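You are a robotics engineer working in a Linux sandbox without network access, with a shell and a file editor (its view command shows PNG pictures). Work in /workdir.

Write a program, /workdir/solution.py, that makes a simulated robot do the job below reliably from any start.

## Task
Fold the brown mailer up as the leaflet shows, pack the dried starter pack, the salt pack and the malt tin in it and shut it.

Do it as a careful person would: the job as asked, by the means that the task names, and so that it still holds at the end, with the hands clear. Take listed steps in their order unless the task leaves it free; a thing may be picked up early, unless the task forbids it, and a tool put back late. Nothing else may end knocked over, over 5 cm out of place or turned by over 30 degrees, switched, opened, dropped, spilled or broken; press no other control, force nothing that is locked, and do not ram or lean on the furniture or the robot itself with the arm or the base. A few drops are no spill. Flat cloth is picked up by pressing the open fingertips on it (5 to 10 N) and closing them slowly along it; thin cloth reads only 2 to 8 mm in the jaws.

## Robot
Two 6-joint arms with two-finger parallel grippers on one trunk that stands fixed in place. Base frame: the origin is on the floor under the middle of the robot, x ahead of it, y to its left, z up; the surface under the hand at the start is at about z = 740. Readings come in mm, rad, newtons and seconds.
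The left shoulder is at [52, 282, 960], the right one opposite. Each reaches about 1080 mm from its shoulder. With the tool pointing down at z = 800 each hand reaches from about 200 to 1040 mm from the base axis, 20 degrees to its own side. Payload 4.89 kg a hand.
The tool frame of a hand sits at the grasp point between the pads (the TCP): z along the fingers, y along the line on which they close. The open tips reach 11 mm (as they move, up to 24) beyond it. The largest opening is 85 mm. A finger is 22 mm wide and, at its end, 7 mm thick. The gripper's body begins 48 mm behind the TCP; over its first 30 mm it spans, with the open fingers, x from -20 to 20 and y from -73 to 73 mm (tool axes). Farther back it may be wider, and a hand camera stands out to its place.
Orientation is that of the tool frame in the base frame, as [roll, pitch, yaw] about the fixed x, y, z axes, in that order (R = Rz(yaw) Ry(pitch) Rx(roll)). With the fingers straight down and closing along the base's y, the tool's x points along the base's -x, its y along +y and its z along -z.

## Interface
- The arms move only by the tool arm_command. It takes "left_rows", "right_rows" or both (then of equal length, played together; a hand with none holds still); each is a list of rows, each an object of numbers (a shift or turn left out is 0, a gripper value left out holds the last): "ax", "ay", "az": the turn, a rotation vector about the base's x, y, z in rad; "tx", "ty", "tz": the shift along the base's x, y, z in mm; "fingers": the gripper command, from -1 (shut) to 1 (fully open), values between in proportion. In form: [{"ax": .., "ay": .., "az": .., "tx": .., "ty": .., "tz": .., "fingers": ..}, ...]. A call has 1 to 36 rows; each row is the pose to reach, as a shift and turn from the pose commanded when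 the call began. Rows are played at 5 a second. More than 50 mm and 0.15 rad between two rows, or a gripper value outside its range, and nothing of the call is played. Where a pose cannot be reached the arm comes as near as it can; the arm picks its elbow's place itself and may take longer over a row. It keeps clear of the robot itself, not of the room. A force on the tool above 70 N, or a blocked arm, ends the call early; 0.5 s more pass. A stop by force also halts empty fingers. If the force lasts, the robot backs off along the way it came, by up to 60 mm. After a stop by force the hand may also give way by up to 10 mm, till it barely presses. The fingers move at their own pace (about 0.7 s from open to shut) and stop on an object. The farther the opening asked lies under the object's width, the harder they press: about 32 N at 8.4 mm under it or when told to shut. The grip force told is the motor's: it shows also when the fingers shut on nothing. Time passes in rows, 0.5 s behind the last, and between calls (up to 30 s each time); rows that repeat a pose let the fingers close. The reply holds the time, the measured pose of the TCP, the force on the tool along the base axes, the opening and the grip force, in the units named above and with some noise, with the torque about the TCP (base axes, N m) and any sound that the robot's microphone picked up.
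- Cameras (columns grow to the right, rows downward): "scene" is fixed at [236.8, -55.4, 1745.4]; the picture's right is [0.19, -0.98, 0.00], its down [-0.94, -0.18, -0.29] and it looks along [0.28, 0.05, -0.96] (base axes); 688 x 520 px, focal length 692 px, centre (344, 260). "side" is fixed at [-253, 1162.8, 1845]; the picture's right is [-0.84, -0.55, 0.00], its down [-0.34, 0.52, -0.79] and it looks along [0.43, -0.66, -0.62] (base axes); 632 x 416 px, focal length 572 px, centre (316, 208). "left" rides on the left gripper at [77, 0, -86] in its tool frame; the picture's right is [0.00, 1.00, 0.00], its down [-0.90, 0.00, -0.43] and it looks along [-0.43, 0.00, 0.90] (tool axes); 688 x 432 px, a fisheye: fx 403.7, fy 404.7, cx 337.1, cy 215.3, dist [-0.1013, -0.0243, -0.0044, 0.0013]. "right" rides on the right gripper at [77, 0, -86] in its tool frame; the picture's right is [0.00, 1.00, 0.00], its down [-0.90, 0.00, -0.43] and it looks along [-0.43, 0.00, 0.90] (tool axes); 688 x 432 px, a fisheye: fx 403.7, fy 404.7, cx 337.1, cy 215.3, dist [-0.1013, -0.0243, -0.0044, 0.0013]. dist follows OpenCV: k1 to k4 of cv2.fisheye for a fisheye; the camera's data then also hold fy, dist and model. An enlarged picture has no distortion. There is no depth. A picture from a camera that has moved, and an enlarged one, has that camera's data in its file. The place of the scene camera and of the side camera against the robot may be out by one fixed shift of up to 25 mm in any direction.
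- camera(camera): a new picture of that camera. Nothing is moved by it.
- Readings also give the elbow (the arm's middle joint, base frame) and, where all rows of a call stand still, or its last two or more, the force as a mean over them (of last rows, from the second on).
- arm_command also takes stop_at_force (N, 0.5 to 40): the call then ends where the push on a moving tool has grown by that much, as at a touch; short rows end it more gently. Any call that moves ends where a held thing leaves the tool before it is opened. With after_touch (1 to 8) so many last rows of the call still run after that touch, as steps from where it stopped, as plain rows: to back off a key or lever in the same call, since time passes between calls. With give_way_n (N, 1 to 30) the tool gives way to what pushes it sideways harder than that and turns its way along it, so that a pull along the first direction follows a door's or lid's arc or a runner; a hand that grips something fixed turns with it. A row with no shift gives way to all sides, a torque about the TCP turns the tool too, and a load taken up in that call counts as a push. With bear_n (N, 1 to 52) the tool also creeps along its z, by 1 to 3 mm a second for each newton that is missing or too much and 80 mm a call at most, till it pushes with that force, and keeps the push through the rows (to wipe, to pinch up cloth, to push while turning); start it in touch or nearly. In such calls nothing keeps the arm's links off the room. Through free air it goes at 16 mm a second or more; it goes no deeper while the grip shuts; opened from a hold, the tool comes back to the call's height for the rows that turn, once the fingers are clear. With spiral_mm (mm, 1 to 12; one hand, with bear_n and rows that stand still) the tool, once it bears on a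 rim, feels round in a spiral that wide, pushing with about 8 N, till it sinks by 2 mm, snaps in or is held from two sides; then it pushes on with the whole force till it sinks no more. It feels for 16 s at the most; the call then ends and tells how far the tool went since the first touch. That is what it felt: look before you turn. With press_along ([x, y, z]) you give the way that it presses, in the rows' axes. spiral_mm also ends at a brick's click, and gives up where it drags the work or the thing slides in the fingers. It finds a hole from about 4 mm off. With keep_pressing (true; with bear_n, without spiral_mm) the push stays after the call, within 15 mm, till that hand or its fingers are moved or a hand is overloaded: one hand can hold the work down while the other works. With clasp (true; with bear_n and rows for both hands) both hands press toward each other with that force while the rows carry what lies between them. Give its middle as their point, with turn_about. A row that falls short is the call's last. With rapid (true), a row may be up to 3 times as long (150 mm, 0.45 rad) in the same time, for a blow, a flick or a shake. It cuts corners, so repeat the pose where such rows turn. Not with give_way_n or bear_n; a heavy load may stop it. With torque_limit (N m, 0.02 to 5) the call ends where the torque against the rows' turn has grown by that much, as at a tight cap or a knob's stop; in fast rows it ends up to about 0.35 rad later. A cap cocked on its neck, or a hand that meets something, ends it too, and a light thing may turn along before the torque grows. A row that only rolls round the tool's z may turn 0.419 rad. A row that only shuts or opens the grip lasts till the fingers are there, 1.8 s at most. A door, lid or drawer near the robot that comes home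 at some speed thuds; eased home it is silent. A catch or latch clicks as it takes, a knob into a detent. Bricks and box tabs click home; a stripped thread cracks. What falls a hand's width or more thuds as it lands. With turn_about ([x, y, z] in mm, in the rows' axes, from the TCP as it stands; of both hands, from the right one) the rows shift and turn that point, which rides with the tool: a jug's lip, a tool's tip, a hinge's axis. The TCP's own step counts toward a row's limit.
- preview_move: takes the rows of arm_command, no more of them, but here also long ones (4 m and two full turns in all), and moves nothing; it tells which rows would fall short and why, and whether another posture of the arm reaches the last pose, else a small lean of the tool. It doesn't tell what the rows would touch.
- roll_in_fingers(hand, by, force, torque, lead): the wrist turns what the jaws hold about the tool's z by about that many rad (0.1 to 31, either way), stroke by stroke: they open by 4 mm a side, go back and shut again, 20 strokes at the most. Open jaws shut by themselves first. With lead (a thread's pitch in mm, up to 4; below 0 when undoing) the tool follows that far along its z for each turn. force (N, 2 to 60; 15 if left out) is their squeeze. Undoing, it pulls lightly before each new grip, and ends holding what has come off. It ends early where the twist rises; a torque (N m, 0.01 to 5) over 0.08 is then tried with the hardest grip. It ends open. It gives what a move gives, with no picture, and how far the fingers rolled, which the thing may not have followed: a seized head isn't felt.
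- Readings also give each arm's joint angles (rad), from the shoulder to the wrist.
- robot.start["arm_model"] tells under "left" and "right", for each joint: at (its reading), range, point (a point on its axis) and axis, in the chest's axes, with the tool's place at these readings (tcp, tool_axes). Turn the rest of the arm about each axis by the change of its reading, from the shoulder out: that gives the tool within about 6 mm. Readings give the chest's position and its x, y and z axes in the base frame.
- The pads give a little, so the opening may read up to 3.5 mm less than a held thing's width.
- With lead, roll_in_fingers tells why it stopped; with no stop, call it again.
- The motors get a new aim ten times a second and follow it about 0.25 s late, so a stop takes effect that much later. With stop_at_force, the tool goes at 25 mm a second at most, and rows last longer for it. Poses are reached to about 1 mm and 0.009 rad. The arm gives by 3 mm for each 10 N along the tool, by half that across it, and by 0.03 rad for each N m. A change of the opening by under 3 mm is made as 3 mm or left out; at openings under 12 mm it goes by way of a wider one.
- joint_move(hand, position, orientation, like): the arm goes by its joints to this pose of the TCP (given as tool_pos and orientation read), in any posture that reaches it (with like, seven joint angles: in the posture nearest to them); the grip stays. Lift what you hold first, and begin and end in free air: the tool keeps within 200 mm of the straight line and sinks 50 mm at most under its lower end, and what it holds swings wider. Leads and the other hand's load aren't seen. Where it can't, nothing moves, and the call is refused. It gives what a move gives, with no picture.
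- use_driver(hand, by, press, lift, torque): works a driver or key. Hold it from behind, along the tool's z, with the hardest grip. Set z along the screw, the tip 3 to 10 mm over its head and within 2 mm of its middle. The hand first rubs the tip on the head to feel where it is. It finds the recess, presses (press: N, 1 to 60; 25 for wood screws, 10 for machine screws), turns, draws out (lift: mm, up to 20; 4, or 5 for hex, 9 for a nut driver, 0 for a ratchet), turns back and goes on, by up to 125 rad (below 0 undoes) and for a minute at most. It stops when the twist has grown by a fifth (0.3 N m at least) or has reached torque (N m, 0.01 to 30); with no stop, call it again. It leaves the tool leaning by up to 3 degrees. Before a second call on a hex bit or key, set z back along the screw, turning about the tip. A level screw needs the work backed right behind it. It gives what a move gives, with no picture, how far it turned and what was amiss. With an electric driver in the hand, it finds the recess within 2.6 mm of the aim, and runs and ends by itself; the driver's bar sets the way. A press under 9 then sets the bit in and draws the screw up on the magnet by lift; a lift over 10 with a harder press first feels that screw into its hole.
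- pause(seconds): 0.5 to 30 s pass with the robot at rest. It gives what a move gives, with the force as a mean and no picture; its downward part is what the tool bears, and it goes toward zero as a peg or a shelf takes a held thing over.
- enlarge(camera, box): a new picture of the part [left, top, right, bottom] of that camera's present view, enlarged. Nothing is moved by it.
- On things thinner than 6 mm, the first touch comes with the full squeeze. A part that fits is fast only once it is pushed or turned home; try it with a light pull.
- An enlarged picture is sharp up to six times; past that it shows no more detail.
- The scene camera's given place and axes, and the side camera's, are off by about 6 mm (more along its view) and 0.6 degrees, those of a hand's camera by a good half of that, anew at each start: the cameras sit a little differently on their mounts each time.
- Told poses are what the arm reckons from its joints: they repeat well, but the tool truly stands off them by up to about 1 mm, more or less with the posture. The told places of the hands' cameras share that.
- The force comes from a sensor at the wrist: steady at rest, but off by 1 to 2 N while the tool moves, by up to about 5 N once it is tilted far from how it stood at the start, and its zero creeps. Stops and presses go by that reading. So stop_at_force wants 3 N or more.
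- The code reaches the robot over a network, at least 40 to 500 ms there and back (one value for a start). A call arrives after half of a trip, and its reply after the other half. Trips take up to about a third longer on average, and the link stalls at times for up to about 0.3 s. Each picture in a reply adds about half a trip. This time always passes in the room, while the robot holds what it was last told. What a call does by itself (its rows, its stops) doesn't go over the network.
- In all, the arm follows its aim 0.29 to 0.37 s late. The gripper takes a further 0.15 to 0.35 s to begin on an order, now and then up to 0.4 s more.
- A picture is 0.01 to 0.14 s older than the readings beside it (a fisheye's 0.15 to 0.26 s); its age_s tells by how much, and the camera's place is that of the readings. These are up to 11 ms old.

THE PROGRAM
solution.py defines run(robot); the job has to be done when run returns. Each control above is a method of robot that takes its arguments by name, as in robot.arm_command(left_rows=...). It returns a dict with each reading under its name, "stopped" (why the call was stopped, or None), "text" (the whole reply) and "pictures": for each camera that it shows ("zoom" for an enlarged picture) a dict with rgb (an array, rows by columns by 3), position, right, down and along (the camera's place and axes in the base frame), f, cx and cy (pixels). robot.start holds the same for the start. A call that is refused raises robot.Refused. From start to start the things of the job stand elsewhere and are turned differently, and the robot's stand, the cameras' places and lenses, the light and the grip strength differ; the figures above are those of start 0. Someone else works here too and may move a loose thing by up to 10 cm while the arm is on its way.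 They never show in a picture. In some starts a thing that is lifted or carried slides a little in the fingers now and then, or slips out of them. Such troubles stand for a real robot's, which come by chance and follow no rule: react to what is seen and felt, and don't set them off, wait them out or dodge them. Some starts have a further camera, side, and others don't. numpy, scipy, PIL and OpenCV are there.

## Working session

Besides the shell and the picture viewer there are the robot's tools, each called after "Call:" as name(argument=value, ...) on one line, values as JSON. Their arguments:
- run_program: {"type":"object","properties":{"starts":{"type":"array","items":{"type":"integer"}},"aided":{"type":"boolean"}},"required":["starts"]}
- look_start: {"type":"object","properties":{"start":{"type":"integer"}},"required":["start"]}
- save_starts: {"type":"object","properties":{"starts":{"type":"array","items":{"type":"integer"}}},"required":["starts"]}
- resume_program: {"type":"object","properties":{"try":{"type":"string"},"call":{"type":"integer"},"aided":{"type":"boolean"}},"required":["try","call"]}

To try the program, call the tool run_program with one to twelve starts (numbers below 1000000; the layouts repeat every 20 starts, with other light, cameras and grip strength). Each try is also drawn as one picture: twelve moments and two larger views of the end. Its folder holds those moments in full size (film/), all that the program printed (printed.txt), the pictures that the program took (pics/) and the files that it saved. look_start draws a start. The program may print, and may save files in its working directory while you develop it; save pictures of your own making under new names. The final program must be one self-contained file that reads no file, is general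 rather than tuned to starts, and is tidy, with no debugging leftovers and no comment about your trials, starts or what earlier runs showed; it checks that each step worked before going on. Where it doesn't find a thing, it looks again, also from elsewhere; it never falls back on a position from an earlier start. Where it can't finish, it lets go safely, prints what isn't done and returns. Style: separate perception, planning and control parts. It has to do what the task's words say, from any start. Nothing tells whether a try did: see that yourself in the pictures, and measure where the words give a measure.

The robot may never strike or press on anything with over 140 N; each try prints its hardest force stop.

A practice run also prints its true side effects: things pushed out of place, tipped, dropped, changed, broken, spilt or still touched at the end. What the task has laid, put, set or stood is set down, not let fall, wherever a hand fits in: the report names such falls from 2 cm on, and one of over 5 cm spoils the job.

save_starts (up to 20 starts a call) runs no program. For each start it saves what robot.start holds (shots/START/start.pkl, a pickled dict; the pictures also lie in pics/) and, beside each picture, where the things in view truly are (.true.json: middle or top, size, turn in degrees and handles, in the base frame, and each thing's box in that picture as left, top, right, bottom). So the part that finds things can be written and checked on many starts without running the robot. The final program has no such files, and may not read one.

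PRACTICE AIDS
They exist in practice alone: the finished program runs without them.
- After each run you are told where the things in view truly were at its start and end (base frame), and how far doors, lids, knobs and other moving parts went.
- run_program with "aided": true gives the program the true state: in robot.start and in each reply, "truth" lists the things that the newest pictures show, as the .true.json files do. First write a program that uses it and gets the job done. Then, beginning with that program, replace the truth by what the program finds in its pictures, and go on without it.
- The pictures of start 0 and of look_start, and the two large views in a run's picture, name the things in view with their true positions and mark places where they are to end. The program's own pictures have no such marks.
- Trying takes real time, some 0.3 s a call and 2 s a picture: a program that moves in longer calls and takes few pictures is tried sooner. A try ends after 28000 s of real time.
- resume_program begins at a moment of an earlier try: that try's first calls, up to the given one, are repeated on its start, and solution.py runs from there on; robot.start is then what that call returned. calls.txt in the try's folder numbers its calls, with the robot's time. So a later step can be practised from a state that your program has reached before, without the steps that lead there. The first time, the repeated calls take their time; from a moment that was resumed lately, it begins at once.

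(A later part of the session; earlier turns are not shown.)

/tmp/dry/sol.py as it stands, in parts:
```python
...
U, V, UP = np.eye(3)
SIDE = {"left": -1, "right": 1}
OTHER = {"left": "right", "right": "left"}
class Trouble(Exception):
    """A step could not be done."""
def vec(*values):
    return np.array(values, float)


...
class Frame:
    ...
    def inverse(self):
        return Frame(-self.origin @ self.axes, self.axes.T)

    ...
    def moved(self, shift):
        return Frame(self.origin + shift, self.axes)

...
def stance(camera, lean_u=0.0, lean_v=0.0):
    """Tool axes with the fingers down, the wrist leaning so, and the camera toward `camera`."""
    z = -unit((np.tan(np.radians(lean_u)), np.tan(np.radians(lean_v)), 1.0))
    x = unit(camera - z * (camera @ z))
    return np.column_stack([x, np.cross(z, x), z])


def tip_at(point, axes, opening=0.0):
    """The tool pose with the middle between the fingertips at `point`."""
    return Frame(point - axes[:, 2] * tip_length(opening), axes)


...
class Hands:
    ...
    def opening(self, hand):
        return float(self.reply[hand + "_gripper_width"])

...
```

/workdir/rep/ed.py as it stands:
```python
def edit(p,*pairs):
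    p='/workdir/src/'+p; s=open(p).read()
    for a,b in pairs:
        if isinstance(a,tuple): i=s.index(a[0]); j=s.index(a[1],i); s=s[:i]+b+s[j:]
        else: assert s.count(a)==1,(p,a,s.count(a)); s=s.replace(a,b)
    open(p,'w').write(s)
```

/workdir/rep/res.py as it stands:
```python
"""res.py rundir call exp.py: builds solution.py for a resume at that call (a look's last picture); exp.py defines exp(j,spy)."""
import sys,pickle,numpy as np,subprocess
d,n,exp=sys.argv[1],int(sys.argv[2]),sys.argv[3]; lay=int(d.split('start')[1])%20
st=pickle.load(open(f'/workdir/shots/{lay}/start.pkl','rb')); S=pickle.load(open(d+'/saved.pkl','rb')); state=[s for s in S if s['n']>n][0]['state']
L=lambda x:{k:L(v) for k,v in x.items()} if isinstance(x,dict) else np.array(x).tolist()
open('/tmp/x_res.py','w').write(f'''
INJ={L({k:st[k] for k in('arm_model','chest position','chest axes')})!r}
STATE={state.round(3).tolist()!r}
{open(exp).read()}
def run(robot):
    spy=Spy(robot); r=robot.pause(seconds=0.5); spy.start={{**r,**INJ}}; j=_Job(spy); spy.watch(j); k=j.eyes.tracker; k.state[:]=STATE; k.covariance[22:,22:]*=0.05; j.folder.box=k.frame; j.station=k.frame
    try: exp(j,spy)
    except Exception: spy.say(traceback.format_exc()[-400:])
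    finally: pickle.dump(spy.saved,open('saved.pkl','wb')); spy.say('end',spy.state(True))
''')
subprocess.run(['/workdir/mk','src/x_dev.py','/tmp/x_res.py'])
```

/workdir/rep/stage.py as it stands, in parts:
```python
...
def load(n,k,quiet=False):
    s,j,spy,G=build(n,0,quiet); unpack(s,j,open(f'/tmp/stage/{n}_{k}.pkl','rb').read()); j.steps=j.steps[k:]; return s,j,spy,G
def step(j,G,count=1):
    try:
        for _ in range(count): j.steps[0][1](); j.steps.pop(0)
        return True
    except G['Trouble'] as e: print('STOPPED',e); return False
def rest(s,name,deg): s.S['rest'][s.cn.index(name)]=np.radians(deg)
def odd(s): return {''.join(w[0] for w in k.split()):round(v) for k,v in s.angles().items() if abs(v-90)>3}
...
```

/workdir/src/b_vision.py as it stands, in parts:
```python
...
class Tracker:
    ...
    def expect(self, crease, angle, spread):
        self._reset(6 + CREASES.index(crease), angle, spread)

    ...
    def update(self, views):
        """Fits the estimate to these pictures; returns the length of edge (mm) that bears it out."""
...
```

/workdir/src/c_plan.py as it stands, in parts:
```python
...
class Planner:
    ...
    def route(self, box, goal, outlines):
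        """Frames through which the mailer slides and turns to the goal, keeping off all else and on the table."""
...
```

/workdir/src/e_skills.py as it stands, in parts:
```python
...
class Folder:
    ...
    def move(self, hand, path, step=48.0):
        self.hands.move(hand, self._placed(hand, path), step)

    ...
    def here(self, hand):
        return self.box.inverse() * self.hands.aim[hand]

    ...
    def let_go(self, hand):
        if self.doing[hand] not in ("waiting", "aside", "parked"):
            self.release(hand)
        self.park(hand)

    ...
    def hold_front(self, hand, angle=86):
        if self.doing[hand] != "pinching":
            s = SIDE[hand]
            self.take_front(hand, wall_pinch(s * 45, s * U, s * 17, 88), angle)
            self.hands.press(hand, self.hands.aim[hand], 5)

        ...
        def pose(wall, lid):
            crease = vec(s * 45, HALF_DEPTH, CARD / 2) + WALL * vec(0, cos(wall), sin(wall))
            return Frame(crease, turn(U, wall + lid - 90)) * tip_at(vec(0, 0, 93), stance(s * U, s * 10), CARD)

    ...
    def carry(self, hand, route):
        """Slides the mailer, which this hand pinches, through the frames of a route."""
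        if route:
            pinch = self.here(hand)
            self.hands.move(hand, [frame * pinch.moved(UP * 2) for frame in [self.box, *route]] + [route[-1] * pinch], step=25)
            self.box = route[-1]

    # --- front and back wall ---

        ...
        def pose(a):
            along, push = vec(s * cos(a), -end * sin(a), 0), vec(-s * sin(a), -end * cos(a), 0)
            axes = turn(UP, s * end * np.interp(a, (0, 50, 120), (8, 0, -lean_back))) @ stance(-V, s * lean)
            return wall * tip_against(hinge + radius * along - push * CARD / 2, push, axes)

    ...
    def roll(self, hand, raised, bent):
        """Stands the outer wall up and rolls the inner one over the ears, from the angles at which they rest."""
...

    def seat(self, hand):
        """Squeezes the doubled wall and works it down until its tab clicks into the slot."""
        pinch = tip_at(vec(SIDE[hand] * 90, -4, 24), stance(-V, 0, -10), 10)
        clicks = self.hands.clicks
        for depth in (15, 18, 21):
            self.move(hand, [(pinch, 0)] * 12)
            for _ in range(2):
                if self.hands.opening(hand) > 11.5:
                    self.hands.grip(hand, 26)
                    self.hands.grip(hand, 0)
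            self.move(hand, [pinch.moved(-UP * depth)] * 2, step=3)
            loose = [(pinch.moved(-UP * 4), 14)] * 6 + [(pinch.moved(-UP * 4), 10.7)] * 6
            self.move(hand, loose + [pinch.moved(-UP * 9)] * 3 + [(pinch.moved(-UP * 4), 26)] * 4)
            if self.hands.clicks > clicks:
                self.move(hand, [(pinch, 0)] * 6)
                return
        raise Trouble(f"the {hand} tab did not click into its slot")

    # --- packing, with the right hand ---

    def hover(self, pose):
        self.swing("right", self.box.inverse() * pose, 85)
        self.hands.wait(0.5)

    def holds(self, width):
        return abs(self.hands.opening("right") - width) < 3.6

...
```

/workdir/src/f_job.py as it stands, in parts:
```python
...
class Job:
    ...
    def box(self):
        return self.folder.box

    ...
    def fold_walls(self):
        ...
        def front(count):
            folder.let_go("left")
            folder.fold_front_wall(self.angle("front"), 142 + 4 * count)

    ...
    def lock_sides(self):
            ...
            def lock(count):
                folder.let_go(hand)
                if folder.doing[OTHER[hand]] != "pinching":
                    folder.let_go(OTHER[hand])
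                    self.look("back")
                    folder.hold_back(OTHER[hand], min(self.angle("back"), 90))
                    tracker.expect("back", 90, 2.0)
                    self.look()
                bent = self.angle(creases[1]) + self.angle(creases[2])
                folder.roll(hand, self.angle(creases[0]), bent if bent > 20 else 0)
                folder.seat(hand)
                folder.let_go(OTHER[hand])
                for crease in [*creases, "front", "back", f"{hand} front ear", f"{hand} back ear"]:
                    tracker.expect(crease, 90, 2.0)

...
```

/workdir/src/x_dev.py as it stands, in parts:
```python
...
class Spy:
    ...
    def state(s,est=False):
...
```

Call:
resume_program(try="030_start59", call=212, aided=true)

```text
start 59: the program ran to its end; ended at 485 s after 22 calls; force stops 0; side effects: parcel lid is still touched; parcel flap is still touched; parcel right side is still touched; parcel right inner is still touched; picture: runs/035_start59/film.png
truly, at the start (base frame, mm): brown mailer middle [297.0, 175.0, 741.0], turned -90.0 degrees; dried starter pack middle [323.0, -165.0, 748.0], turned 4.0 degrees; brown mailer inside top [301.0, 175.0, 743.0], turned -90.0 degrees; salt pack middle [487.0, -152.0, 748.0], turned -68.0 degrees; malt tin middle [515.0, -10.0, 748.0], turned 152.0 degrees; leaflet middle [743.0, 99.0, 873.0], turned -96.0 degrees; brown mailer tuck flap middle [536.0, 176.0, 741.0], turned to -0.0 degrees (shut 90.0, open 0.0); brown mailer left lid wing middle [459.0, 280.0, 741.0], turned to 0.0 degrees (shut 90.0, open 0.0); brown mailer lid middle [460.0, 175.0, 741.0], turned to -0.0 degrees (shut 90.0, open 0.0); leaflet middle [704.0, -390.0, 873.0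], turned -90.0 degrees; lid disc middle [490.0, -260.0, 750.0], turned -90.0 degrees; brown mailer left back ear middle [377.0, 288.0, 741.0], turned to 0.0 degrees (shut 90.0, open 0.0); brown mailer back wall middle [379.0, 175.0, 741.0], turned to -0.0 degrees (shut 90.0, open 0.0); brown mailer right lid wing middle [460.0, 71.0, 741.0], turned to 0.0 degrees (shut 90.0, open 0.0); jar seal middle [395.0, -250.0, 745.0], turned -90.0 degrees; raisin jar middle [425.0, -390.0, 799.0], turned -90.0 degrees
truly, at the end (base frame, mm): brown mailer middle [468.0, 289.0, 741.0], turned -90.0 degrees; dried starter pack middle [323.0, -165.0, 748.0], turned 4.0 degrees; brown mailer inside top [472.0, 289.0, 743.0], turned -90.0 degrees; salt pack middle [487.0, -152.0, 748.0], turned -68.0 degrees; malt tin middle [515.0, -10.0, 748.0], turned 152.0 degrees; brown mailer right inner wall middle [467.0, 202.0, 775.0], turned to 112.1 degrees (shut 90.0, open 0.0); brown mailer right outer wall middle [467.0, 195.0, 772.0], turned to 90.3 degrees (shut 90.0, open 0.0); brown mailer right wall top middle [467.0, 199.0, 804.0], turned to 67.9 degrees (shut 90.0, open 0.0); brown mailer right front ear middle [434.0, 199.0, 774.0], turned to 89.9 degrees (shut 90.0, open 0.0); brown mailer right back ear middle [498.0, 198.0, 772.0], turned to 89.8 degrees (shut 90.0, open 0.0); brown mailer tuck flap middle [527.0, 288.0, 929.0], turned to 0.6 degrees (shut 90.0, open 0.0); brown mailer lid middle [524.0, 288.0, 852.0], turned to 1.3 degrees (shut 90.0, open 0.0); brown mailer left lid wing middle [525.0, 392.0, 852.0], turned to 0.4 degrees (shut 90.0, open 0.0); brown mailer right lid wing middle [523.0, 184.0, 852.0], turned to 0.8 degrees (shut 90.0, open 0.0); brown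 mailer front wall middle [412.0, 289.0, 771.0], turned to 81.1 degrees (shut 90.0, open 0.0); brown mailer back wall middle [521.0, 288.0, 772.0], turned to 86.8 degrees (shut 90.0, open 0.0)
truly, parts that move: brown mailer tuck flap turns from 90 (shut) to 0 (open) degrees: -0 at the start, -0.2 to 0.6 on the way, 0.6 at the end; brown mailer left lid wing turns from 90 (shut) to 0 (open) degrees: 0 at the start, 0 to 0.4 on the way, 0.4 at the end; brown mailer lid turns from 90 (shut) to 0 (open) degrees: -0 at the start, -0 to 5 on the way, 1.3 at the end; brown mailer left back ear turns from 90 (shut) to 0 (open) degrees: 0 at the start, 0 to 84.8 on the way, 84.8 at the end; brown mailer back wall turns from 90 (shut) to 0 (open) degrees: -0 at the start, -0 to 89.5 on the way, 86.8 at the end; brown mailer right lid wing turns from 90 (shut) to 0 (open) degrees: 0 at the start, 0 to 0.8 on the way, 0.8 at the end; brown mailer right inner wall turns from 90 (shut) to 0 (open) degrees: 1.3 at the start, 1.3 to 112.4 on the way, 112.1 at the end; brown mailer left inner wall turns from 90 (shut) to 0 (open) degrees: 1.4 at the start, 1.3 to 1.4 on the way, 1.3 at the end
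```

```bash
cd /workdir; ./lg 035 59
```

```text
   3 t457   roll right err(-0.9 0.4 0.0) rwt=79 row=89 riw=73 rfe=89 rbe=89 fw=82 bw=88 L[-0.8  2.   7.3] w2.8 R[-0.6  0.7  0.9] w52.4  
   4 t458 w22 err(-0.9 0.4 0.0) rwt=77 riw=82 row=89 fw=82 L[-0.8  1.9  7. ] w2.8 R[ 1.8  0.2 -0.1] w23.2 
   5 t461 w5 err(-0.9 0.4 0.0) rwt=69 riw=111 row=90 fw=81 L[-2.1  1.6  7. ] w2.8 R[ 2.7  0.6 -3.9] w9.2 
   6 t462 z26 err(-0.4 -0.1 0.1) rwt=68 riw=112 row=90 fw=81 L[-2.   2.   6.6] w2.8 R[ 2.  -1.1  5.5] w9.2 
   7 t463 z21 err(-0.4 -0.1 0.1) rwt=69 riw=111 row=90 fw=81 L[-2.5  2.4  6.1] w2.8 R[ 4.3 -1.8 13.6] w9.2 
   8 t465 z16 err(-0.4 -0.1 0.1) riw=110 rwt=70 row=90 fw=81 L[-2.5  1.8  5.8] w2.8 R[ 4.7 -1.1 14.5] w9.2 
   9 t466 z12 err(-0.4 -0.1 0.1) riw=109 row=90 rwt=71 fw=81 L[-2.7  2.   5.9] w2.8 R[ 5.9 -0.4 15.4] w9.2 
  10 t468 w22 err(0.1 0.8 0.5) rwt=70 riw=109 row=90 fw=81 L[-4.   1.6  6.5] w3.2 R[ 0.5  1.5 -0.6] w21.6 
  11 t470 w7 err(-0.4 1.9 0.7) tilt3 rwt=69 riw=111 row=90 fw=81 L[-2.2  2.1  6.6] w3.2 R[ 0.9  2.  -3.2] w9.6 
  12 t471 z26 err(-0.4 1.9 0.1) rwt=69 riw=111 row=90 fw=81 L[-2.2  1.7  6.7] w2.8 R[ 2.  -0.3  2.6] w9.2 
  13 t473 z21 err(-0.4 1.9 0.1) riw=111 rwt=69 row=90 fw=81 L[-3.1  1.5  6.5] w2.8 R[ 2.7 -0.4  5.7] w9.2 
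  14 t474 z16 err(-0.4 1.9 0.1) riw=110 row=90 rwt=70 fw=81 L[-2.7  1.3  6.6] w2.8 R[3.3 2.4 5.5] w9.2 
  15 t475 z12 err(-0.4 1.9 0.1) riw=110 row=90 rwt=70 fw=81 L[-2.5  1.4  6.4] w2.8 R[3.4 1.  4.6] w9.2 
  16 t477 w22 err(-0.1 5.9 -0.0) tilt6 riw=100 row=89 rwt=63 fw=81 L[-2.7  2.1  6.4] w2.8 R[ 1.1  1.3 -0.5] w22.4 
  17 t479 w3 err(-1.4 6.4 0.0) tilt6 riw=112 row=90 rwt=68 fw=81 L[-3.4  2.7  6.2] w2.8 R[ 3.3 -0.1 -6.1] w9.2 
  18 t481 z26 err(-0.4 5.6 -0.0) tilt5 riw=112 row=90 rwt=68 fw=81 L[-1.4  2.3  4.6] w2.8 R[ 2.5 -0.4 -1.7] w9.2 
  19 t482 z21 err(-0.1 4.9 -0.0) tilt4 riw=112 row=90 rwt=68 fw=81 L[-2.1  1.6  4.7] w2.8 R[ 3.7 -2.8  6.9] w9.2 
  20 t484 z16 err(0.6 3.9 0.1) riw=112 row=90 rwt=68 fw=81 L[-3.   1.7  5.1] w2.8 R[ 5.  -4.2 10.4] w9.2 
  21 t485 z12 err(0.6 3.9 0.1) riw=112 row=90 rwt=68 fw=81 L[-3.5  2.2  4.2] w2.8 R[ 7.2 -3.6 18.9] w9.2 
  21 t485 end err(0.6 3.9 0.1) [riw~1/112] [row~42/90] [rwt~1/68] 
```

```bash
cd /workdir; cat > exp/s6.py <<'E'
def exp(j,spy):
    F,H=j.folder,j.hands; F.doing.update(left='pinching',right='parked'); h='right'; s=1
    F.roll('right',44,0)
    at=lambda z,w=10,du=0:tip_at(vec(s*(95-w/2)+du,-4,z),stance(-V,0,-10),w)
    def say(t): spy.ang={}; spy.say(t,*[x for x in spy.state().split(' ') if x[:3] not in('tf=','lid','llw','rlw','lbe','lfe','low','lwt','liw','rfe','rbe')]); 
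    F.move(h,[(at(28,22),22)]*5)
    F.move(h,[(at(z),5) for z in (28,29,30,31,32,32,32,32)]); say('w5')
    F.move(h,[at(20)]*2,step=3); say('z20')
    F.let_go('left'); say('let go'); F.hold_front('left',82); say('front')
    F.move(h,[at(14)]*2,step=3); say('z14')
    for w in (5,3,7):
        if H.clicks: return
        F.move(h,[(at(14),14)]*5+[at(28)]); say('w14')
        F.move(h,[(at(z),w) for z in (28,29,30,30,30,30,30,30)]); say('w%d'%w)
        F.move(h,[at(14)]*2,step=3); say('z14')
E
python3 rep/res.py runs/030_start59 212 exp/s6.py
```

```text
(no output)
```

Call:
resume_program(try="030_start59", call=212, aided=true)

```text
start 59: the program ran to its end; ended at 491 s after 21 calls; force stops 0; side effects: parcel front is still touched; parcel right side is still touched; parcel right inner is still touched; picture: runs/036_start59/film.png
truly, at the start (base frame, mm): brown mailer middle [297.0, 175.0, 741.0], turned -90.0 degrees; dried starter pack middle [323.0, -165.0, 748.0], turned 4.0 degrees; brown mailer inside top [301.0, 175.0, 743.0], turned -90.0 degrees; salt pack middle [487.0, -152.0, 748.0], turned -68.0 degrees; malt tin middle [515.0, -10.0, 748.0], turned 152.0 degrees; leaflet middle [743.0, 99.0, 873.0], turned -96.0 degrees; brown mailer tuck flap middle [536.0, 176.0, 741.0], turned to -0.0 degrees (shut 90.0, open 0.0); brown mailer left lid wing middle [459.0, 280.0, 741.0], turned to 0.0 degrees (shut 90.0, open 0.0); brown mailer lid middle [460.0, 175.0, 741.0], turned to -0.0 degrees (shut 90.0, open 0.0); leaflet middle [704.0, -390.0, 873.0], turned -90.0 degrees; lid disc middle [490.0, -260.0, 750.0], turned -90.0 degrees; brown mailer left back ear middle [377.0, 288.0, 741.0], turned to 0.0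 degrees (shut 90.0, open 0.0); brown mailer back wall middle [379.0, 175.0, 741.0], turned to -0.0 degrees (shut 90.0, open 0.0); brown mailer right lid wing middle [460.0, 71.0, 741.0], turned to 0.0 degrees (shut 90.0, open 0.0); jar seal middle [395.0, -250.0, 745.0], turned -90.0 degrees; raisin jar middle [425.0, -390.0, 799.0], turned -90.0 degrees
truly, at the end (base frame, mm): brown mailer middle [471.0, 289.0, 741.0], turned -90.0 degrees; dried starter pack middle [323.0, -165.0, 748.0], turned 4.0 degrees; brown mailer inside top [475.0, 289.0, 743.0], turned -90.0 degrees; salt pack middle [487.0, -152.0, 748.0], turned -68.0 degrees; malt tin middle [515.0, -10.0, 748.0], turned 152.0 degrees; brown mailer right wall top middle [472.0, 199.0, 803.0], turned to 79.8 degrees (shut 90.0, open 0.0); brown mailer right inner wall middle [472.0, 202.0, 774.0], turned to 100.5 degrees (shut 90.0, open 0.0); brown mailer right outer wall middle [472.0, 195.0, 772.0], turned to 90.1 degrees (shut 90.0, open 0.0); brown mailer right front ear middle [441.0, 199.0, 771.0], turned to 89.6 degrees (shut 90.0, open 0.0); brown mailer right back ear middle [502.0, 199.0, 772.0], turned to 89.6 degrees (shut 90.0, open 0.0); brown mailer left front ear middle [441.0, 379.0, 771.0], turned to 88.5 degrees (shut 90.0, open 0.0); brown mailer front wall middle [419.0, 289.0, 772.0], turned to 87.6 degrees (shut 90.0, open 0.0); brown mailer right lid wing middle [527.0, 184.0, 852.0], turned to 0.8 degrees (shut 90.0, open 0.0); brown mailer left outer wall middle [471.0, 404.0, 763.0], turned to 43.8 degrees (shut 90.0, open 0.0); brown mailer left back ear middle [502.0, 381.0, 772.0], turned to 84.7 degrees (shut 90.0, open 0.0); brown mailer left wall top middle [471.0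, 429.0, 786.0], turned to 1.3 degrees (shut 90.0, open 0.0)
truly, parts that move: brown mailer tuck flap turns from 90 (shut) to 0 (open) degrees: -0 at the start, -0.3 to -0 on the way, -0.3 at the end; brown mailer left lid wing turns from 90 (shut) to 0 (open) degrees: 0 at the start, 0 to 0.4 on the way, 0.4 at the end; brown mailer lid turns from 90 (shut) to 0 (open) degrees: -0 at the start, -0 to 1.6 on the way, 1.2 at the end; brown mailer left back ear turns from 90 (shut) to 0 (open) degrees: 0 at the start, 0 to 84.8 on the way, 84.7 at the end; brown mailer back wall turns from 90 (shut) to 0 (open) degrees: -0 at the start, -0 to 88.1 on the way, 87.9 at the end; brown mailer right lid wing turns from 90 (shut) to 0 (open) degrees: 0 at the start, 0 to 0.8 on the way, 0.8 at the end; brown mailer right inner wall turns from 90 (shut) to 0 (open) degrees: 1.3 at the start, 1.3 to 111.1 on the way, 100.5 at the end; brown mailer left inner wall turns from 90 (shut) to 0 (open) degrees: 1.4 at the start, 1.3 to 1.4 on the way, 1.3 at the end
```

```bash
cd /workdir; ./lg 036 59
```

```text
   3 t457   roll right err(-0.9 0.4 0.0) rwt=78 row=88 riw=72 rfe=89 rbe=89 fw=82 bw=88 L[-0.4  2.3  6.8] w2.8 R[-1.5  0.9  0.7] w52.4  
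   5 t460     > stopped in row 3 (right hand): the held thing left the tool 
   6 t462 w5 err(-0.1 -0.1 -0.0) rwt=69 riw=111 row=90 fw=81 bw=88 L[-3.   2.2  2.7] w2.8 R[ 2.7  0.7 -3.7] w9.2 
   7 t464 z20 err(0.1 -0.1 0.1) rwt=70 riw=110 row=90 fw=81 bw=88 L[-2.4  2.2  0.8] w2.8 R[ 5.5 -2.1 14.7] w9.2 
  10 t469 let go err(0.6 -0.6 0.0) rwt=72 riw=108 row=90 fw=81 bw=88 R[ 4.1 -1.2 13.6] w9.2 
  16 t482   hold_front left err(1.7 -0.1 -0.4) rwt=75 riw=105 lfe=88 fw=88 low=44 lbe=85 L[-4.8  1.9  5.4] w2.8 R[ 1.7  0.2 12.4] w9.6  
  16 t482 front err(1.7 -0.1 -0.4) rwt=75 riw=105 row=90 fw=88 L[-4.8  1.9  5.4] w2.8 R[ 1.7  0.2 12.4] w9.6 
  17 t483 z14 err(1.7 -0.1 -0.4) riw=105 row=90 rwt=75 fw=88 L[-3.8  1.9  5.3] w2.8 R[ 0.5  1.2 14.9] w9.6 
  18 t486 w14 err(1.6 -0.1 -0.5) rwt=75 riw=104 row=90 fw=88 L[-3.6  1.4  6.4] w2.8 R[-0.3  1.1 -0.8] w13.6 
  19 t489 w5 err(0.7 0.6 -0.2) rwt=74 riw=106 row=90 fw=88 L[-1.1 -0.   7.4] w2.8 R[-1.1  0.9 -3.3] w9.6 
  20 t491     > heard: click 
  20 t491 z14 err(0.7 0.4 -0.4) rwt=80 riw=100 row=90 fw=88 L[-1.   1.5  5.3] w2.8 R[ 6.7 -4.6 25. ] w9.6 
  20 t491 end err(0.7 0.4 -0.4) [rwt~1/80] [riw~1/100] [row~42/90] [fw~81/88] 
```

```bash
cd /workdir
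PYTHONPATH=rep python3 - <<'E'
from ed import edit
edit('e_skills.py',(('    def seat(self, hand):','    # --- packing, with'),'''    def seat(self, hand):
        """Squeezes the doubled wall and works it down until its tab clicks into the slot.

        The tab rides up on the base on its way there, and too hard a squeeze takes it past the slot."""
        pinch = lambda z, width=10: tip_at(vec(SIDE[hand] * (95 - width / 2), -4, z), stance(-V, 0, -10), width)
        clicks = self.hands.clicks
        for count, squeeze in enumerate((5, 3, 5, 2, 6, 4, 0)):
            if count == 2:  # the ear of a slack front wall props the side wall up
                self.let_go(OTHER[hand])
                self.hold_front(OTHER[hand], 84)
            self.move(hand, [(pinch(14), 14)] * 5 if count else [(pinch(28, 22), 22)] * 5)
            self.move(hand, [pinch(28)] + [(pinch(min(z, 31)), squeeze) for z in range(28, 36)])
            if self.hands.opening(hand) > 11:
                self.move(hand, [(pinch(min(z, 35)), 0) for z in range(31, 39)])
            self.move(hand, [pinch(14)] * 2, step=3)
            if self.hands.clicks > clicks:
                self.move(hand, [((self.box.inverse() * self.hands.pose(hand)).moved(-UP), 0)] * 6)
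                return
        raise Trouble(f"the {hand} tab did not click into its slot")

'''),
('''            self.box = route[-1]

    # --- front''','''            if self.hands.opening(hand) < 1.2:
                raise Trouble("the mailer slipped out of the fingers")
            self.box = route[-1]

    # --- front'''))
edit('f_job.py',('142 + 4 * count','145 + 3 * count'),
('''                folder.seat(hand)
''','''                for crease, sprung_back in zip(creases, (52, 42, 66)):
                    tracker.expect(crease, sprung_back, 5.0)
                folder.seat(hand)
'''))
E
grep -n "def seat" -A24 src/e_skills.py | tail -5; ./mk src/x_dev.py
cat > /tmp/s3.py <<'E'
from stage import *
s,j,spy,G=load(17,4); mode=sys.argv[1]
if mode=='slack': rest(s,'front wall',75)
else:
    seat=j.folder.seat; n=[0]
    def bad(h):
        n[0]+=1
        if n[0]==1:
            j.folder.move(h,[(j.folder.here(h),30)]*6); rest(s,'right inner wall',62); raise G['Trouble']('forced')
        seat(h)
    j.folder.seat=bad
step(j,G,1); print(odd(s))
E
(timeout 400 ./r /tmp/s3.py slack > /tmp/o1 2>&1 & timeout 400 ./r /tmp/s3.py fail > /tmp/o2 2>&1; wait); cut -c1-210 /tmp/o1 /tmp/o2
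```

```text
337-    # --- packing, with the right hand ---
338-
339-    def hover(self, pose):
340-        self.swing("right", self.box.inverse() * pose, 85)
341-        self.hands.wait(0.5)
   7 t346 look 484 334 -89 L3025 err(0.1 -0.7 -0.1) fw=75 bw=76 lid=6 lbe=82 lfe=88 low=46 rbe=82 rfe=88 row=46 [rbe~88/82] 
  13 t355   hold_back left err(0.0 3.3 -0.0) bw=85 L[0.4 1.2 6. ] w2.8  
  15 t355 look 481 334 -89 L2240 err(0.0 -0.5 -0.0) [rbe~88/82] 
  18 t367   roll right err(0.0 1.2 -0.1) rbe=89 row=89 rwt=57 riw=97 L[0.3 0.8 2.3] w2.8 R[-2.2 -0.1  1.9] w52.2  
  32 t393   hold_front left err(0.4 0.6 0.3) fw=88 riw=123 L[-0.1 -1.5  4.6] w2.6 R[-0.1  1.3  0.9] w8.4  maxF 26 
  35 t399     > heard: click maxF 32 
  36 t401   seat right err(0.3 0.3 0.2) rwt=80 riw=101 L[ 0.1 -0.7  1.5] w2.6 R[0.7 0.6 2.7] w9.0  maxF 27 
  41 t406 look 479 334 -89 L1855 err(0.1 -0.5 -0.1) fw=85 rwt=77 riw=104 [rwt~88/77] [riw~91/104] 
  44 t417   roll left err(0.4 -0.6 -0.0) lbe=89 low=89 lwt=91 liw=62 L[1.6 0.1 2. ] w52.2 R[-1.7 -0.  -0.6] w9.0  
  46 t422     > heard: click 
  48 t426   seat left err(-0.3 -0.5 -0.1) liw=91 L[-1.   0.   1.9] w9.1 R[ 0.8 -0.1 -1. ] w9.0  maxF 29 
  53 t431 look 479 334 -89 L1605 err(-0.1 -0.7 -0.0) lwt=88 rwt=83 riw=97 [rwt~88/83] [riw~91/97] 
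{'fw': 86, 'bw': 86, 'l': 6, 'tf': 0, 'llw': 0, 'rlw': 0, 'rwt': 83, 'riw': 97}
   7 t346 look 479 333 -90 L2960 err(0.2 -0.5 -0.1) fw=81 bw=76 lid=6 lbe=82 lfe=88 low=46 rbe=82 rfe=88 row=46 [rbe~88/82] 
  13 t355   hold_back left err(0.2 3.3 -0.0) bw=85 L[0.4 1.1 6. ] w2.8  
  15 t355 look 475 333 -90 L2130 err(0.1 -0.3 -0.0) [rbe~88/82] 
  18 t367   roll right err(0.1 1.3 -0.1) rbe=89 row=88 rwt=74 riw=80 L[0.2 0.7 2.3] w2.8 R[-1.9 -0.1  1.5] w52.2  
  28 t386 look 471 332 -90 L1210 err(0.3 -0.1 -0.0) bw=76 rbe=82 row=48 rwt=39 riw=62 [rbe~88/82] HITS {'left spr tuck flap'} 
locking the side walls: forced
  33 t395 look 470 332 -90 L3315 err(0.2 -0.3 0.0) [rbe~88/82] 
  39 t404   hold_back left err(0.2 3.4 -0.0) bw=85 L[0.4 1.1 6. ] w2.8  
  41 t404 look 467 333 -90 L2205 err(0.0 -0.1 -0.1) [rbe~88/83] 
  43 t413   roll right err(-2.1 1.2 -0.5) fw=87 rbe=89 row=88 rwt=58 riw=95 L[2.4 0.3 3.9] w2.8 R[-1.6 -0.4  0.3] w52.2  maxF 60 
  45 t417     > heard: click 
  47 t421   seat right err(0.2 1.5 -0.0) rwt=80 riw=101 L[-0.2  0.1  1.5] w2.8 R[1.  0.  2.5] w9.0  maxF 25 
  52 t425 look 465 333 -90 L1860 err(-0.1 -0.2 -0.2) [rwt~88/78] [riw~91/102] 
  55 t437   roll left err(0.2 -0.2 -0.1) lbe=89 low=89 lwt=91 liw=62 L[1.5 0.1 2.1] w52.2 R[-1.7  0.  -0.5] w9.0  
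  57 t441     > heard: click 
  59 t445   seat left err(-0.4 -0.2 -0.1) liw=90 L[-0.8  0.   2. ] w9.1 R[ 0.6 -0.  -1. ] w9.0  maxF 32 
  64 t451 look 465 333 -90 L1590 err(-0.1 -0.3 0.0) rwt=84 riw=96 
{'fw': 87, 'bw': 87, 'l': 6, 'tf': 0, 'llw': 0, 'rlw': 0, 'rwt': 84, 'riw': 96}
```

```bash
cd /workdir; cat all.sh hits.sh; timeout 560 ./all.sh "" 17 9 12 1 2>&1 | tail -8 | cut -c1-200; ./hits.sh 17 9 12 1 | cut -c1-200
```

```text
#!/bin/bash
# all.sh hook layouts...
cd /workdir; hook=$1; shift
./mk src/x_dev.py; cp solution.py /tmp/dry/sol.py
export OMP_NUM_THREADS=1 OPENBLAS_NUM_THREADS=1
printf '%s\n' "$@" | xargs -P2 -I{} sh -c "./r rep/full.py {} $hook > /tmp/dry/out{}.txt 2>&1"
for n in "$@"; do cut -c1-250 /tmp/dry/out$n.txt; done
#!/bin/bash
for n in "$@"; do echo "== $n $(grep -E 'station' /tmp/dry/$n/log.txt | awk '{printf "%s,%s ",$(NF-2),$(NF-1)}')"; grep -E "HITS|!!" /tmp/dry/$n/log.txt | sed -E "s/err\([^)]*\)//; s/[LR]\[[^]]*\] w[-0-9.]*//g; s/sc [0-9.,]*//; s/ +/ /g" | grep -vE "\{'left (spr left lid wing|palm tuck flap|spr tuck flap)'\}" | cut -c1-170; done
The mailer is folded, packed and shut.
17 sim 689 real 114 {} [array([-47.,   4.,  10.]), array([ 7.,  5., 10.]), array([50., 24., 10.])]
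The mailer is folded, packed and shut.
9 sim 692 real 107 {} [array([-49.,   4.,  10.]), array([ 6.,  5., 10.]), array([56., 26., 10.])]
The mailer is folded, packed and shut.
12 sim 688 real 128 {} [array([-48.,   4.,  10.]), array([ 6.,  5., 10.]), array([56., 25., 10.])]
The mailer is folded, packed and shut.
1 sim 698 real 131 {} [array([-48.,   4.,  10.]), array([ 6.,  5., 10.]), array([57., 26., 10.])]
== 17 328,238 480,334 416,222 
 41 t 84 look 354 225 -90 L1710 HITS {'arms 2 7 30'} maxF 41 
 147 t309 scoop right row=20 rwt=6 riw=5 HITS {'right spr right inner wall', 'right cpl right inner wall'} 
 169 t340 scoop left low=15 lwt=5 liw=5 HITS {'left spr left inner wall'} 
 310 t572 fold_wing left llw=93 HITS {'right palm tuck flap'} 
== 9 352,270 472,302 456,222 
 147 t311 scoop right row=21 rwt=6 riw=5 HITS {'right spr right inner wall', 'right cpl right inner wall'} 
 169 t344 scoop left low=15 lwt=5 liw=5 HITS {'left spr left inner wall'} 
 310 t573 fold_wing left llw=93 HITS {'right palm tuck flap'} 
== 12 384,262 480,326 456,222 
 34 t 68 prise_front_wall left fw=60 HITS {'leaflet tuck flap'} maxF 41 
 41 t 83 look 441 241 -108 L1875 HITS {'leaflet tuck flap'} maxF 41 
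 49 t 96 carry right fw=84 HITS {'leaflet tuck flap'} 
 147 t307 scoop right row=20 rwt=6 riw=5 HITS {'right spr right inner wall', 'right cpl right inner wall'} 
 169 t338 scoop left low=15 lwt=5 liw=5 HITS {'left spr left inner wall'} 
 310 t570 fold_wing left llw=93 HITS {'right palm tuck flap'} 
== 1 392,206 472,302 456,222 
 147 t313 scoop right row=20 rwt=6 riw=5 HITS {'right spr right inner wall', 'right cpl right inner wall'} 
 169 t346 scoop left low=15 lwt=5 liw=5 HITS {'left spr left inner wall'} 
 310 t579 fold_wing left llw=93 HITS {'right palm tuck flap'} 
```

```bash
cd /workdir; ./mk src/x_dev.py; cp solution.py runs/sol_037.py
```

```text
(no output)
```

Call:
run_program(starts=[60,61,64,67,69,70,71,72,73,255,77,66], aided=true)

```text
start 60: the program ran to its end; ended at 834 s after 391 calls; force stops 0; side effects: none; picture: runs/037_start60/film.png
truly, at the start (base frame, mm): brown mailer middle [428.0, 206.0, 741.0], turned -155.0 degrees; dried starter pack middle [306.0, -229.0, 748.0], turned 21.0 degrees; brown mailer inside top [430.0, 202.0, 743.0], turned -155.0 degrees; salt pack middle [437.0, -138.0, 748.0], turned -87.0 degrees; malt tin middle [525.0, -181.0, 748.0], turned 129.0 degrees; brown mailer left outer wall middle [541.0, 257.0, 741.0], turned to -0.0 degrees (shut 90.0, open 0.0); brown mailer left wall top middle [572.0, 271.0, 741.0], turned to -0.0 degrees (shut 90.0, open 0.0); brown mailer left inner wall middle [602.0, 285.0, 741.0], turned to -0.0 degrees (shut 90.0, open 0.0); brown mailer left front ear middle [497.0, 326.0, 741.0], turned to -0.0 degrees (shut 90.0, open 0.0); brown mailer left back ear middle [564.0, 179.0, 741.0], turned to 0.0 degrees (shut 90.0, open 0.0); leaflet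 middle [753.0, 144.0, 873.0], turned -88.0 degrees; leaflet middle [704.0, -440.0, 873.0], turned -90.0 degrees; brown mailer front wall middle [394.0, 280.0, 741.0], turned to 0.0 degrees (shut 90.0, open 0.0); brown mailer back wall middle [462.0, 131.0, 741.0], turned to -0.0 degrees (shut 90.0, open 0.0); brown mailer left lid wing middle [591.0, 101.0, 741.0], turned to 0.0 degrees (shut 90.0, open 0.0); lid disc middle [490.0, -310.0, 750.0], turned -90.0 degrees
truly, at the end (base frame, mm): brown mailer middle [432.0, 187.0, 741.0], turned 0.0 degrees; dried starter pack middle [377.0, 192.0, 751.0], turned -92.0 degrees; brown mailer inside top [432.0, 191.0, 743.0], turned 0.0 degrees; salt pack middle [437.0, 189.0, 751.0], turned 91.0 degrees; malt tin middle [488.0, 212.0, 751.0], turned -134.0 degrees; airlock block middle [490.0, -570.0, 750.0], turned -90.0 degrees; raisin jar middle [425.0, -440.0, 799.0], turned -90.0 degrees; airlock bell middle [305.0, -490.0, 755.0], turned -90.0 degrees; yellow t-shirt middle [442.0, 739.0, 766.0], its own corners (two of the hem, then the upper outer ends) [[460.0, 731.0, 741.0], [426.0, 790.0, 741.0], [404.0, 826.0, 745.0], [508.0, 666.0, 741.0]], the middle of its top edge [442.0, 854.0, 741.0], 24% lying open; leaflet middle [704.0, -440.0, 873.0], turned -90.0 degrees; bored bung middle [305.0, -395.0, 749.0], turned -90.0 degrees; mill deck middle [440.0, -993.0, 758.0], turned -90.0 degrees; deck rest middle [440.0, -993.0, 746.0], turned -90.0 degrees; notched side panel middle [564.0, -1002.0, 783.0], turned -90.0 degrees
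truly, parts that move: brown mailer left outer wall turns from 90 (shut) to 0 (open) degrees: -0 at the start, -0 to 90.4 on the way, 89.6 at the end; brown mailer left wall top turns from 90 (shut) to 0 (open) degrees: -0 at the start, -0 to 99.4 on the way, 92.5 at the end; brown mailer left inner wall turns from 90 (shut) to 0 (open) degrees: -0 at the start, -0 to 109 on the way, 86.9 at the end; brown mailer left front ear turns from 90 (shut) to 0 (open) degrees: -0 at the start, -16.9 to 158 on the way, 89.4 at the end; brown mailer left back ear turns from 90 (shut) to 0 (open) degrees: 0 at the start, -1.2 to 151.2 on the way, 89.5 at the end; brown mailer front wall turns from 90 (shut) to 0 (open) degrees: 0 at the start, 0 to 144 on the way, 89.3 at the end; brown mailer back wall turns from 90 (shut) to 0 (open) degrees: -0 at the start, -0 to 91.3 on the way, 91.1 at the end; brown mailer left lid wing turns from 90 (shut) to 0 (open) degrees: 0 at the start, -1.3 to 157.9 on the way, 90.4 at the end
The mailer is folded, packed and shut.

start 61: the program ran to its end; ended at 823 s after 371 calls; force stops 0; side effects: none; picture: runs/037_start61/film.png
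truly, at the start (base frame, mm): brown mailer middle [558.0, 76.0, 741.0], turned 34.0 degrees; dried starter pack middle [604.0, -110.0, 748.0], turned 169.0 degrees; brown mailer inside top [556.0, 80.0, 743.0], turned 34.0 degrees; salt pack middle [504.0, -219.0, 748.0], turned -39.0 degrees; malt tin middle [591.0, -244.0, 748.0], turned 177.0 degrees; lid disc middle [590.0, -410.0, 750.0], turned -90.0 degrees; brown mailer right outer wall middle [660.0, 146.0, 741.0], turned to -0.0 degrees (shut 90.0, open 0.0); brown mailer right back ear middle [606.0, 206.0, 741.0], turned to 0.0 degrees (shut 90.0, open 0.0); brown mailer back wall middle [512.0, 144.0, 741.0], turned to -0.0 degrees (shut 90.0, open 0.0); brown mailer right wall top middle [688.0, 165.0, 741.0], turned to -0.0 degrees (shut 90.0, open 0.0); brown mailer right front ear middle [696.0, 73.0, 741.0], turned to -0.0 degrees (shut 90.0, open 0.0); brown mailer front wall middle [604.0, 9.0, 741.0], turned to 0.0 degrees (shut 90.0, open 0.0); brown mailer right inner wall middle [716.0, 184.0, 741.0], turned to -0.0 degrees (shut 90.0, open 0.0); leaflet middle [804.0, -540.0, 873.0], turned -90.0 degrees; brown mailer right lid wing middle [553.0, 269.0, 741.0], turned to 0.0 degrees (shut 90.0, open 0.0); brown mailer lid middle [466.0, 211.0, 741.0], turned to -0.0 degrees (shut 90.0, open 0.0)
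truly, at the end (base frame, mm): brown mailer middle [456.0, 222.0, 741.0], turned 0.0 degrees; dried starter pack middle [400.0, 221.0, 751.0], turned -92.0 degrees; brown mailer inside top [456.0, 226.0, 743.0], turned 0.0 degrees; salt pack middle [460.0, 224.0, 751.0], turned 90.0 degrees; malt tin middle [507.0, 242.0, 751.0], turned -95.0 degrees; airlock bell middle [405.0, -590.0, 755.0], turned -90.0 degrees; raisin jar middle [525.0, -540.0, 799.0], turned -90.0 degrees; airlock block middle [590.0, -670.0, 750.0], turned -90.0 degrees; bored bung middle [405.0, -495.0, 749.0], turned -90.0 degrees; stoneware weight middle [405.0, -410.0, 752.0], turned -90.0 degrees; jar seal middle [495.0, -400.0, 745.0], turned -90.0 degrees; lid disc middle [590.0, -410.0, 750.0], turned -90.0 degrees; leaflet middle [804.0, -540.0, 873.0], turned -90.0 degrees
truly, parts that move: brown mailer right outer wall turns from 90 (shut) to 0 (open) degrees: -0 at the start, -0.2 to 90.4 on the way, 89.6 at the end; brown mailer right back ear turns from 90 (shut) to 0 (open) degrees: 0 at the start, -3.1 to 148.8 on the way, 89.5 at the end; brown mailer back wall turns from 90 (shut) to 0 (open) degrees: -0 at the start, -0 to 91.3 on the way, 91 at the end; brown mailer right wall top turns from 90 (shut) to 0 (open) degrees: -0 at the start, -0.7 to 98.5 on the way, 81.7 at the end; brown mailer right front ear turns from 90 (shut) to 0 (open) degrees: -0 at the start, -16.7 to 157.2 on the way, 89.4 at the end; brown mailer front wall turns from 90 (shut) to 0 (open) degrees: 0 at the start, 0 to 143.9 on the way, 89.3 at the end; brown mailer right inner wall turns from 90 (shut) to 0 (open) degrees: -0 at the start, -0 to 110.9 on the way, 97.6 at the end; brown mailer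 right lid wing turns from 90 (shut) to 0 (open) degrees: 0 at the start, 0 to 160.2 on the way, 91.9 at the end
The mailer is folded, packed and shut.

start 64: the program ran to its end; ended at 816 s after 391 calls; force stops 0; side effects: none; picture: runs/037_start64/film.png
truly, at the start (base frame, mm): brown mailer middle [382.0, 115.0, 741.0], turned -25.0 degrees; dried starter pack middle [330.0, -101.0, 748.0], turned 0.0 degrees; brown mailer inside top [384.0, 119.0, 743.0], turned -25.0 degrees; salt pack middle [487.0, -98.0, 748.0], turned 31.0 degrees; malt tin middle [594.0, -118.0, 748.0], turned -118.0 degrees; leaflet middle [754.0, -440.0, 873.0], turned -90.0 degrees; lid disc middle [540.0, -310.0, 750.0], turned -90.0 degrees; raisin jar middle [475.0, -440.0, 799.0], turned -90.0 degrees; jar seal middle [445.0, -300.0, 745.0], turned -90.0 degrees; brown mailer right lid wing middle [546.0, 218.0, 741.0], turned to 0.0 degrees (shut 90.0, open 0.0); brown mailer lid middle [451.0, 262.0, 741.0], turned to -0.0 degrees (shut 90.0, open 0.0); brown mailer tuck flap middle [484.0, 332.0, 741.0], turned to -0.0 degrees (shut 90.0, open 0.0); brown mailer right back ear middle [518.0, 140.0, 741.0], turned to 0.0 degrees (shut 90.0, open 0.0); brown mailer back wall middle [417.0, 189.0, 741.0], turned to -0.0 degrees (shut 90.0, open 0.0); brown mailer left lid wing middle [357.0, 306.0, 741.0], turned to 0.0 degrees (shut 90.0, open 0.0); brown mailer right outer wall middle [495.0, 62.0, 741.0], turned to -0.0 degrees (shut 90.0, open 0.0)
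truly, at the end (base frame, mm): brown mailer middle [441.0, 219.0, 741.0], turned 0.0 degrees; dried starter pack middle [389.0, 219.0, 751.0], turned 88.0 degrees; brown mailer inside top [441.0, 223.0, 743.0], turned 0.0 degrees; salt pack middle [447.0, 223.0, 751.0], turned 90.0 degrees; malt tin middle [498.0, 242.0, 751.0], turned -27.0 degrees; airlock block middle [540.0, -570.0, 750.0], turned -90.0 degrees; raisin jar middle [475.0, -440.0, 799.0], turned -90.0 degrees; airlock bell middle [355.0, -490.0, 755.0], turned -90.0 degrees; bored bung middle [355.0, -395.0, 749.0], turned -90.0 degrees; yellow t-shirt middle [492.0, 739.0, 766.0], its own corners (two of the hem, then the upper outer ends) [[510.0, 731.0, 741.0], [476.0, 790.0, 741.0], [454.0, 826.0, 745.0], [558.0, 666.0, 741.0]], the middle of its top edge [492.0, 854.0, 741.0], 24% lying open; mill deck middle [490.0, -993.0, 758.0], turned -90.0 degrees; leaflet middle [754.0, -440.0, 873.0], turned -90.0 degrees; deck rest middle [490.0, -993.0, 746.0], turned -90.0 degrees
truly, parts that move: brown mailer right lid wing turns from 90 (shut) to 0 (open) degrees: 0 at the start, 0 to 158.2 on the way, 90.5 at the end; brown mailer lid turns from 90 (shut) to 0 (open) degrees: -0 at the start, -2.3 to 91.5 on the way, 91.5 at the end; brown mailer tuck flap turns from 90 (shut) to 0 (open) degrees: -0 at the start, -0.8 to 110.2 on the way, 88.1 at the end; brown mailer right back ear turns from 90 (shut) to 0 (open) degrees: 0 at the start, -3.5 to 149.4 on the way, 89.5 at the end; brown mailer back wall turns from 90 (shut) to 0 (open) degrees: -0 at the start, -0 to 91.3 on the way, 91.1 at the end; brown mailer left lid wing turns from 90 (shut) to 0 (open) degrees: 0 at the start, -1.4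 to 158.2 on the way, 90.3 at the end; brown mailer right outer wall turns from 90 (shut) to 0 (open) degrees: -0 at the start, -0 to 90.4 on the way, 89.6 at the end; brown mailer right inner wall turns from 90 (shut) to 0 (open) degrees: -0 at the start, -0 to 104.6 on the way, 95.9 at the end
packing the three things: the thing slipped out of the fingers
The mailer is folded, packed and shut.

start 67: the program ran to its end; ended at 905 s after 423 calls; force stops 0; side effects: none; picture: runs/037_start67/film.png
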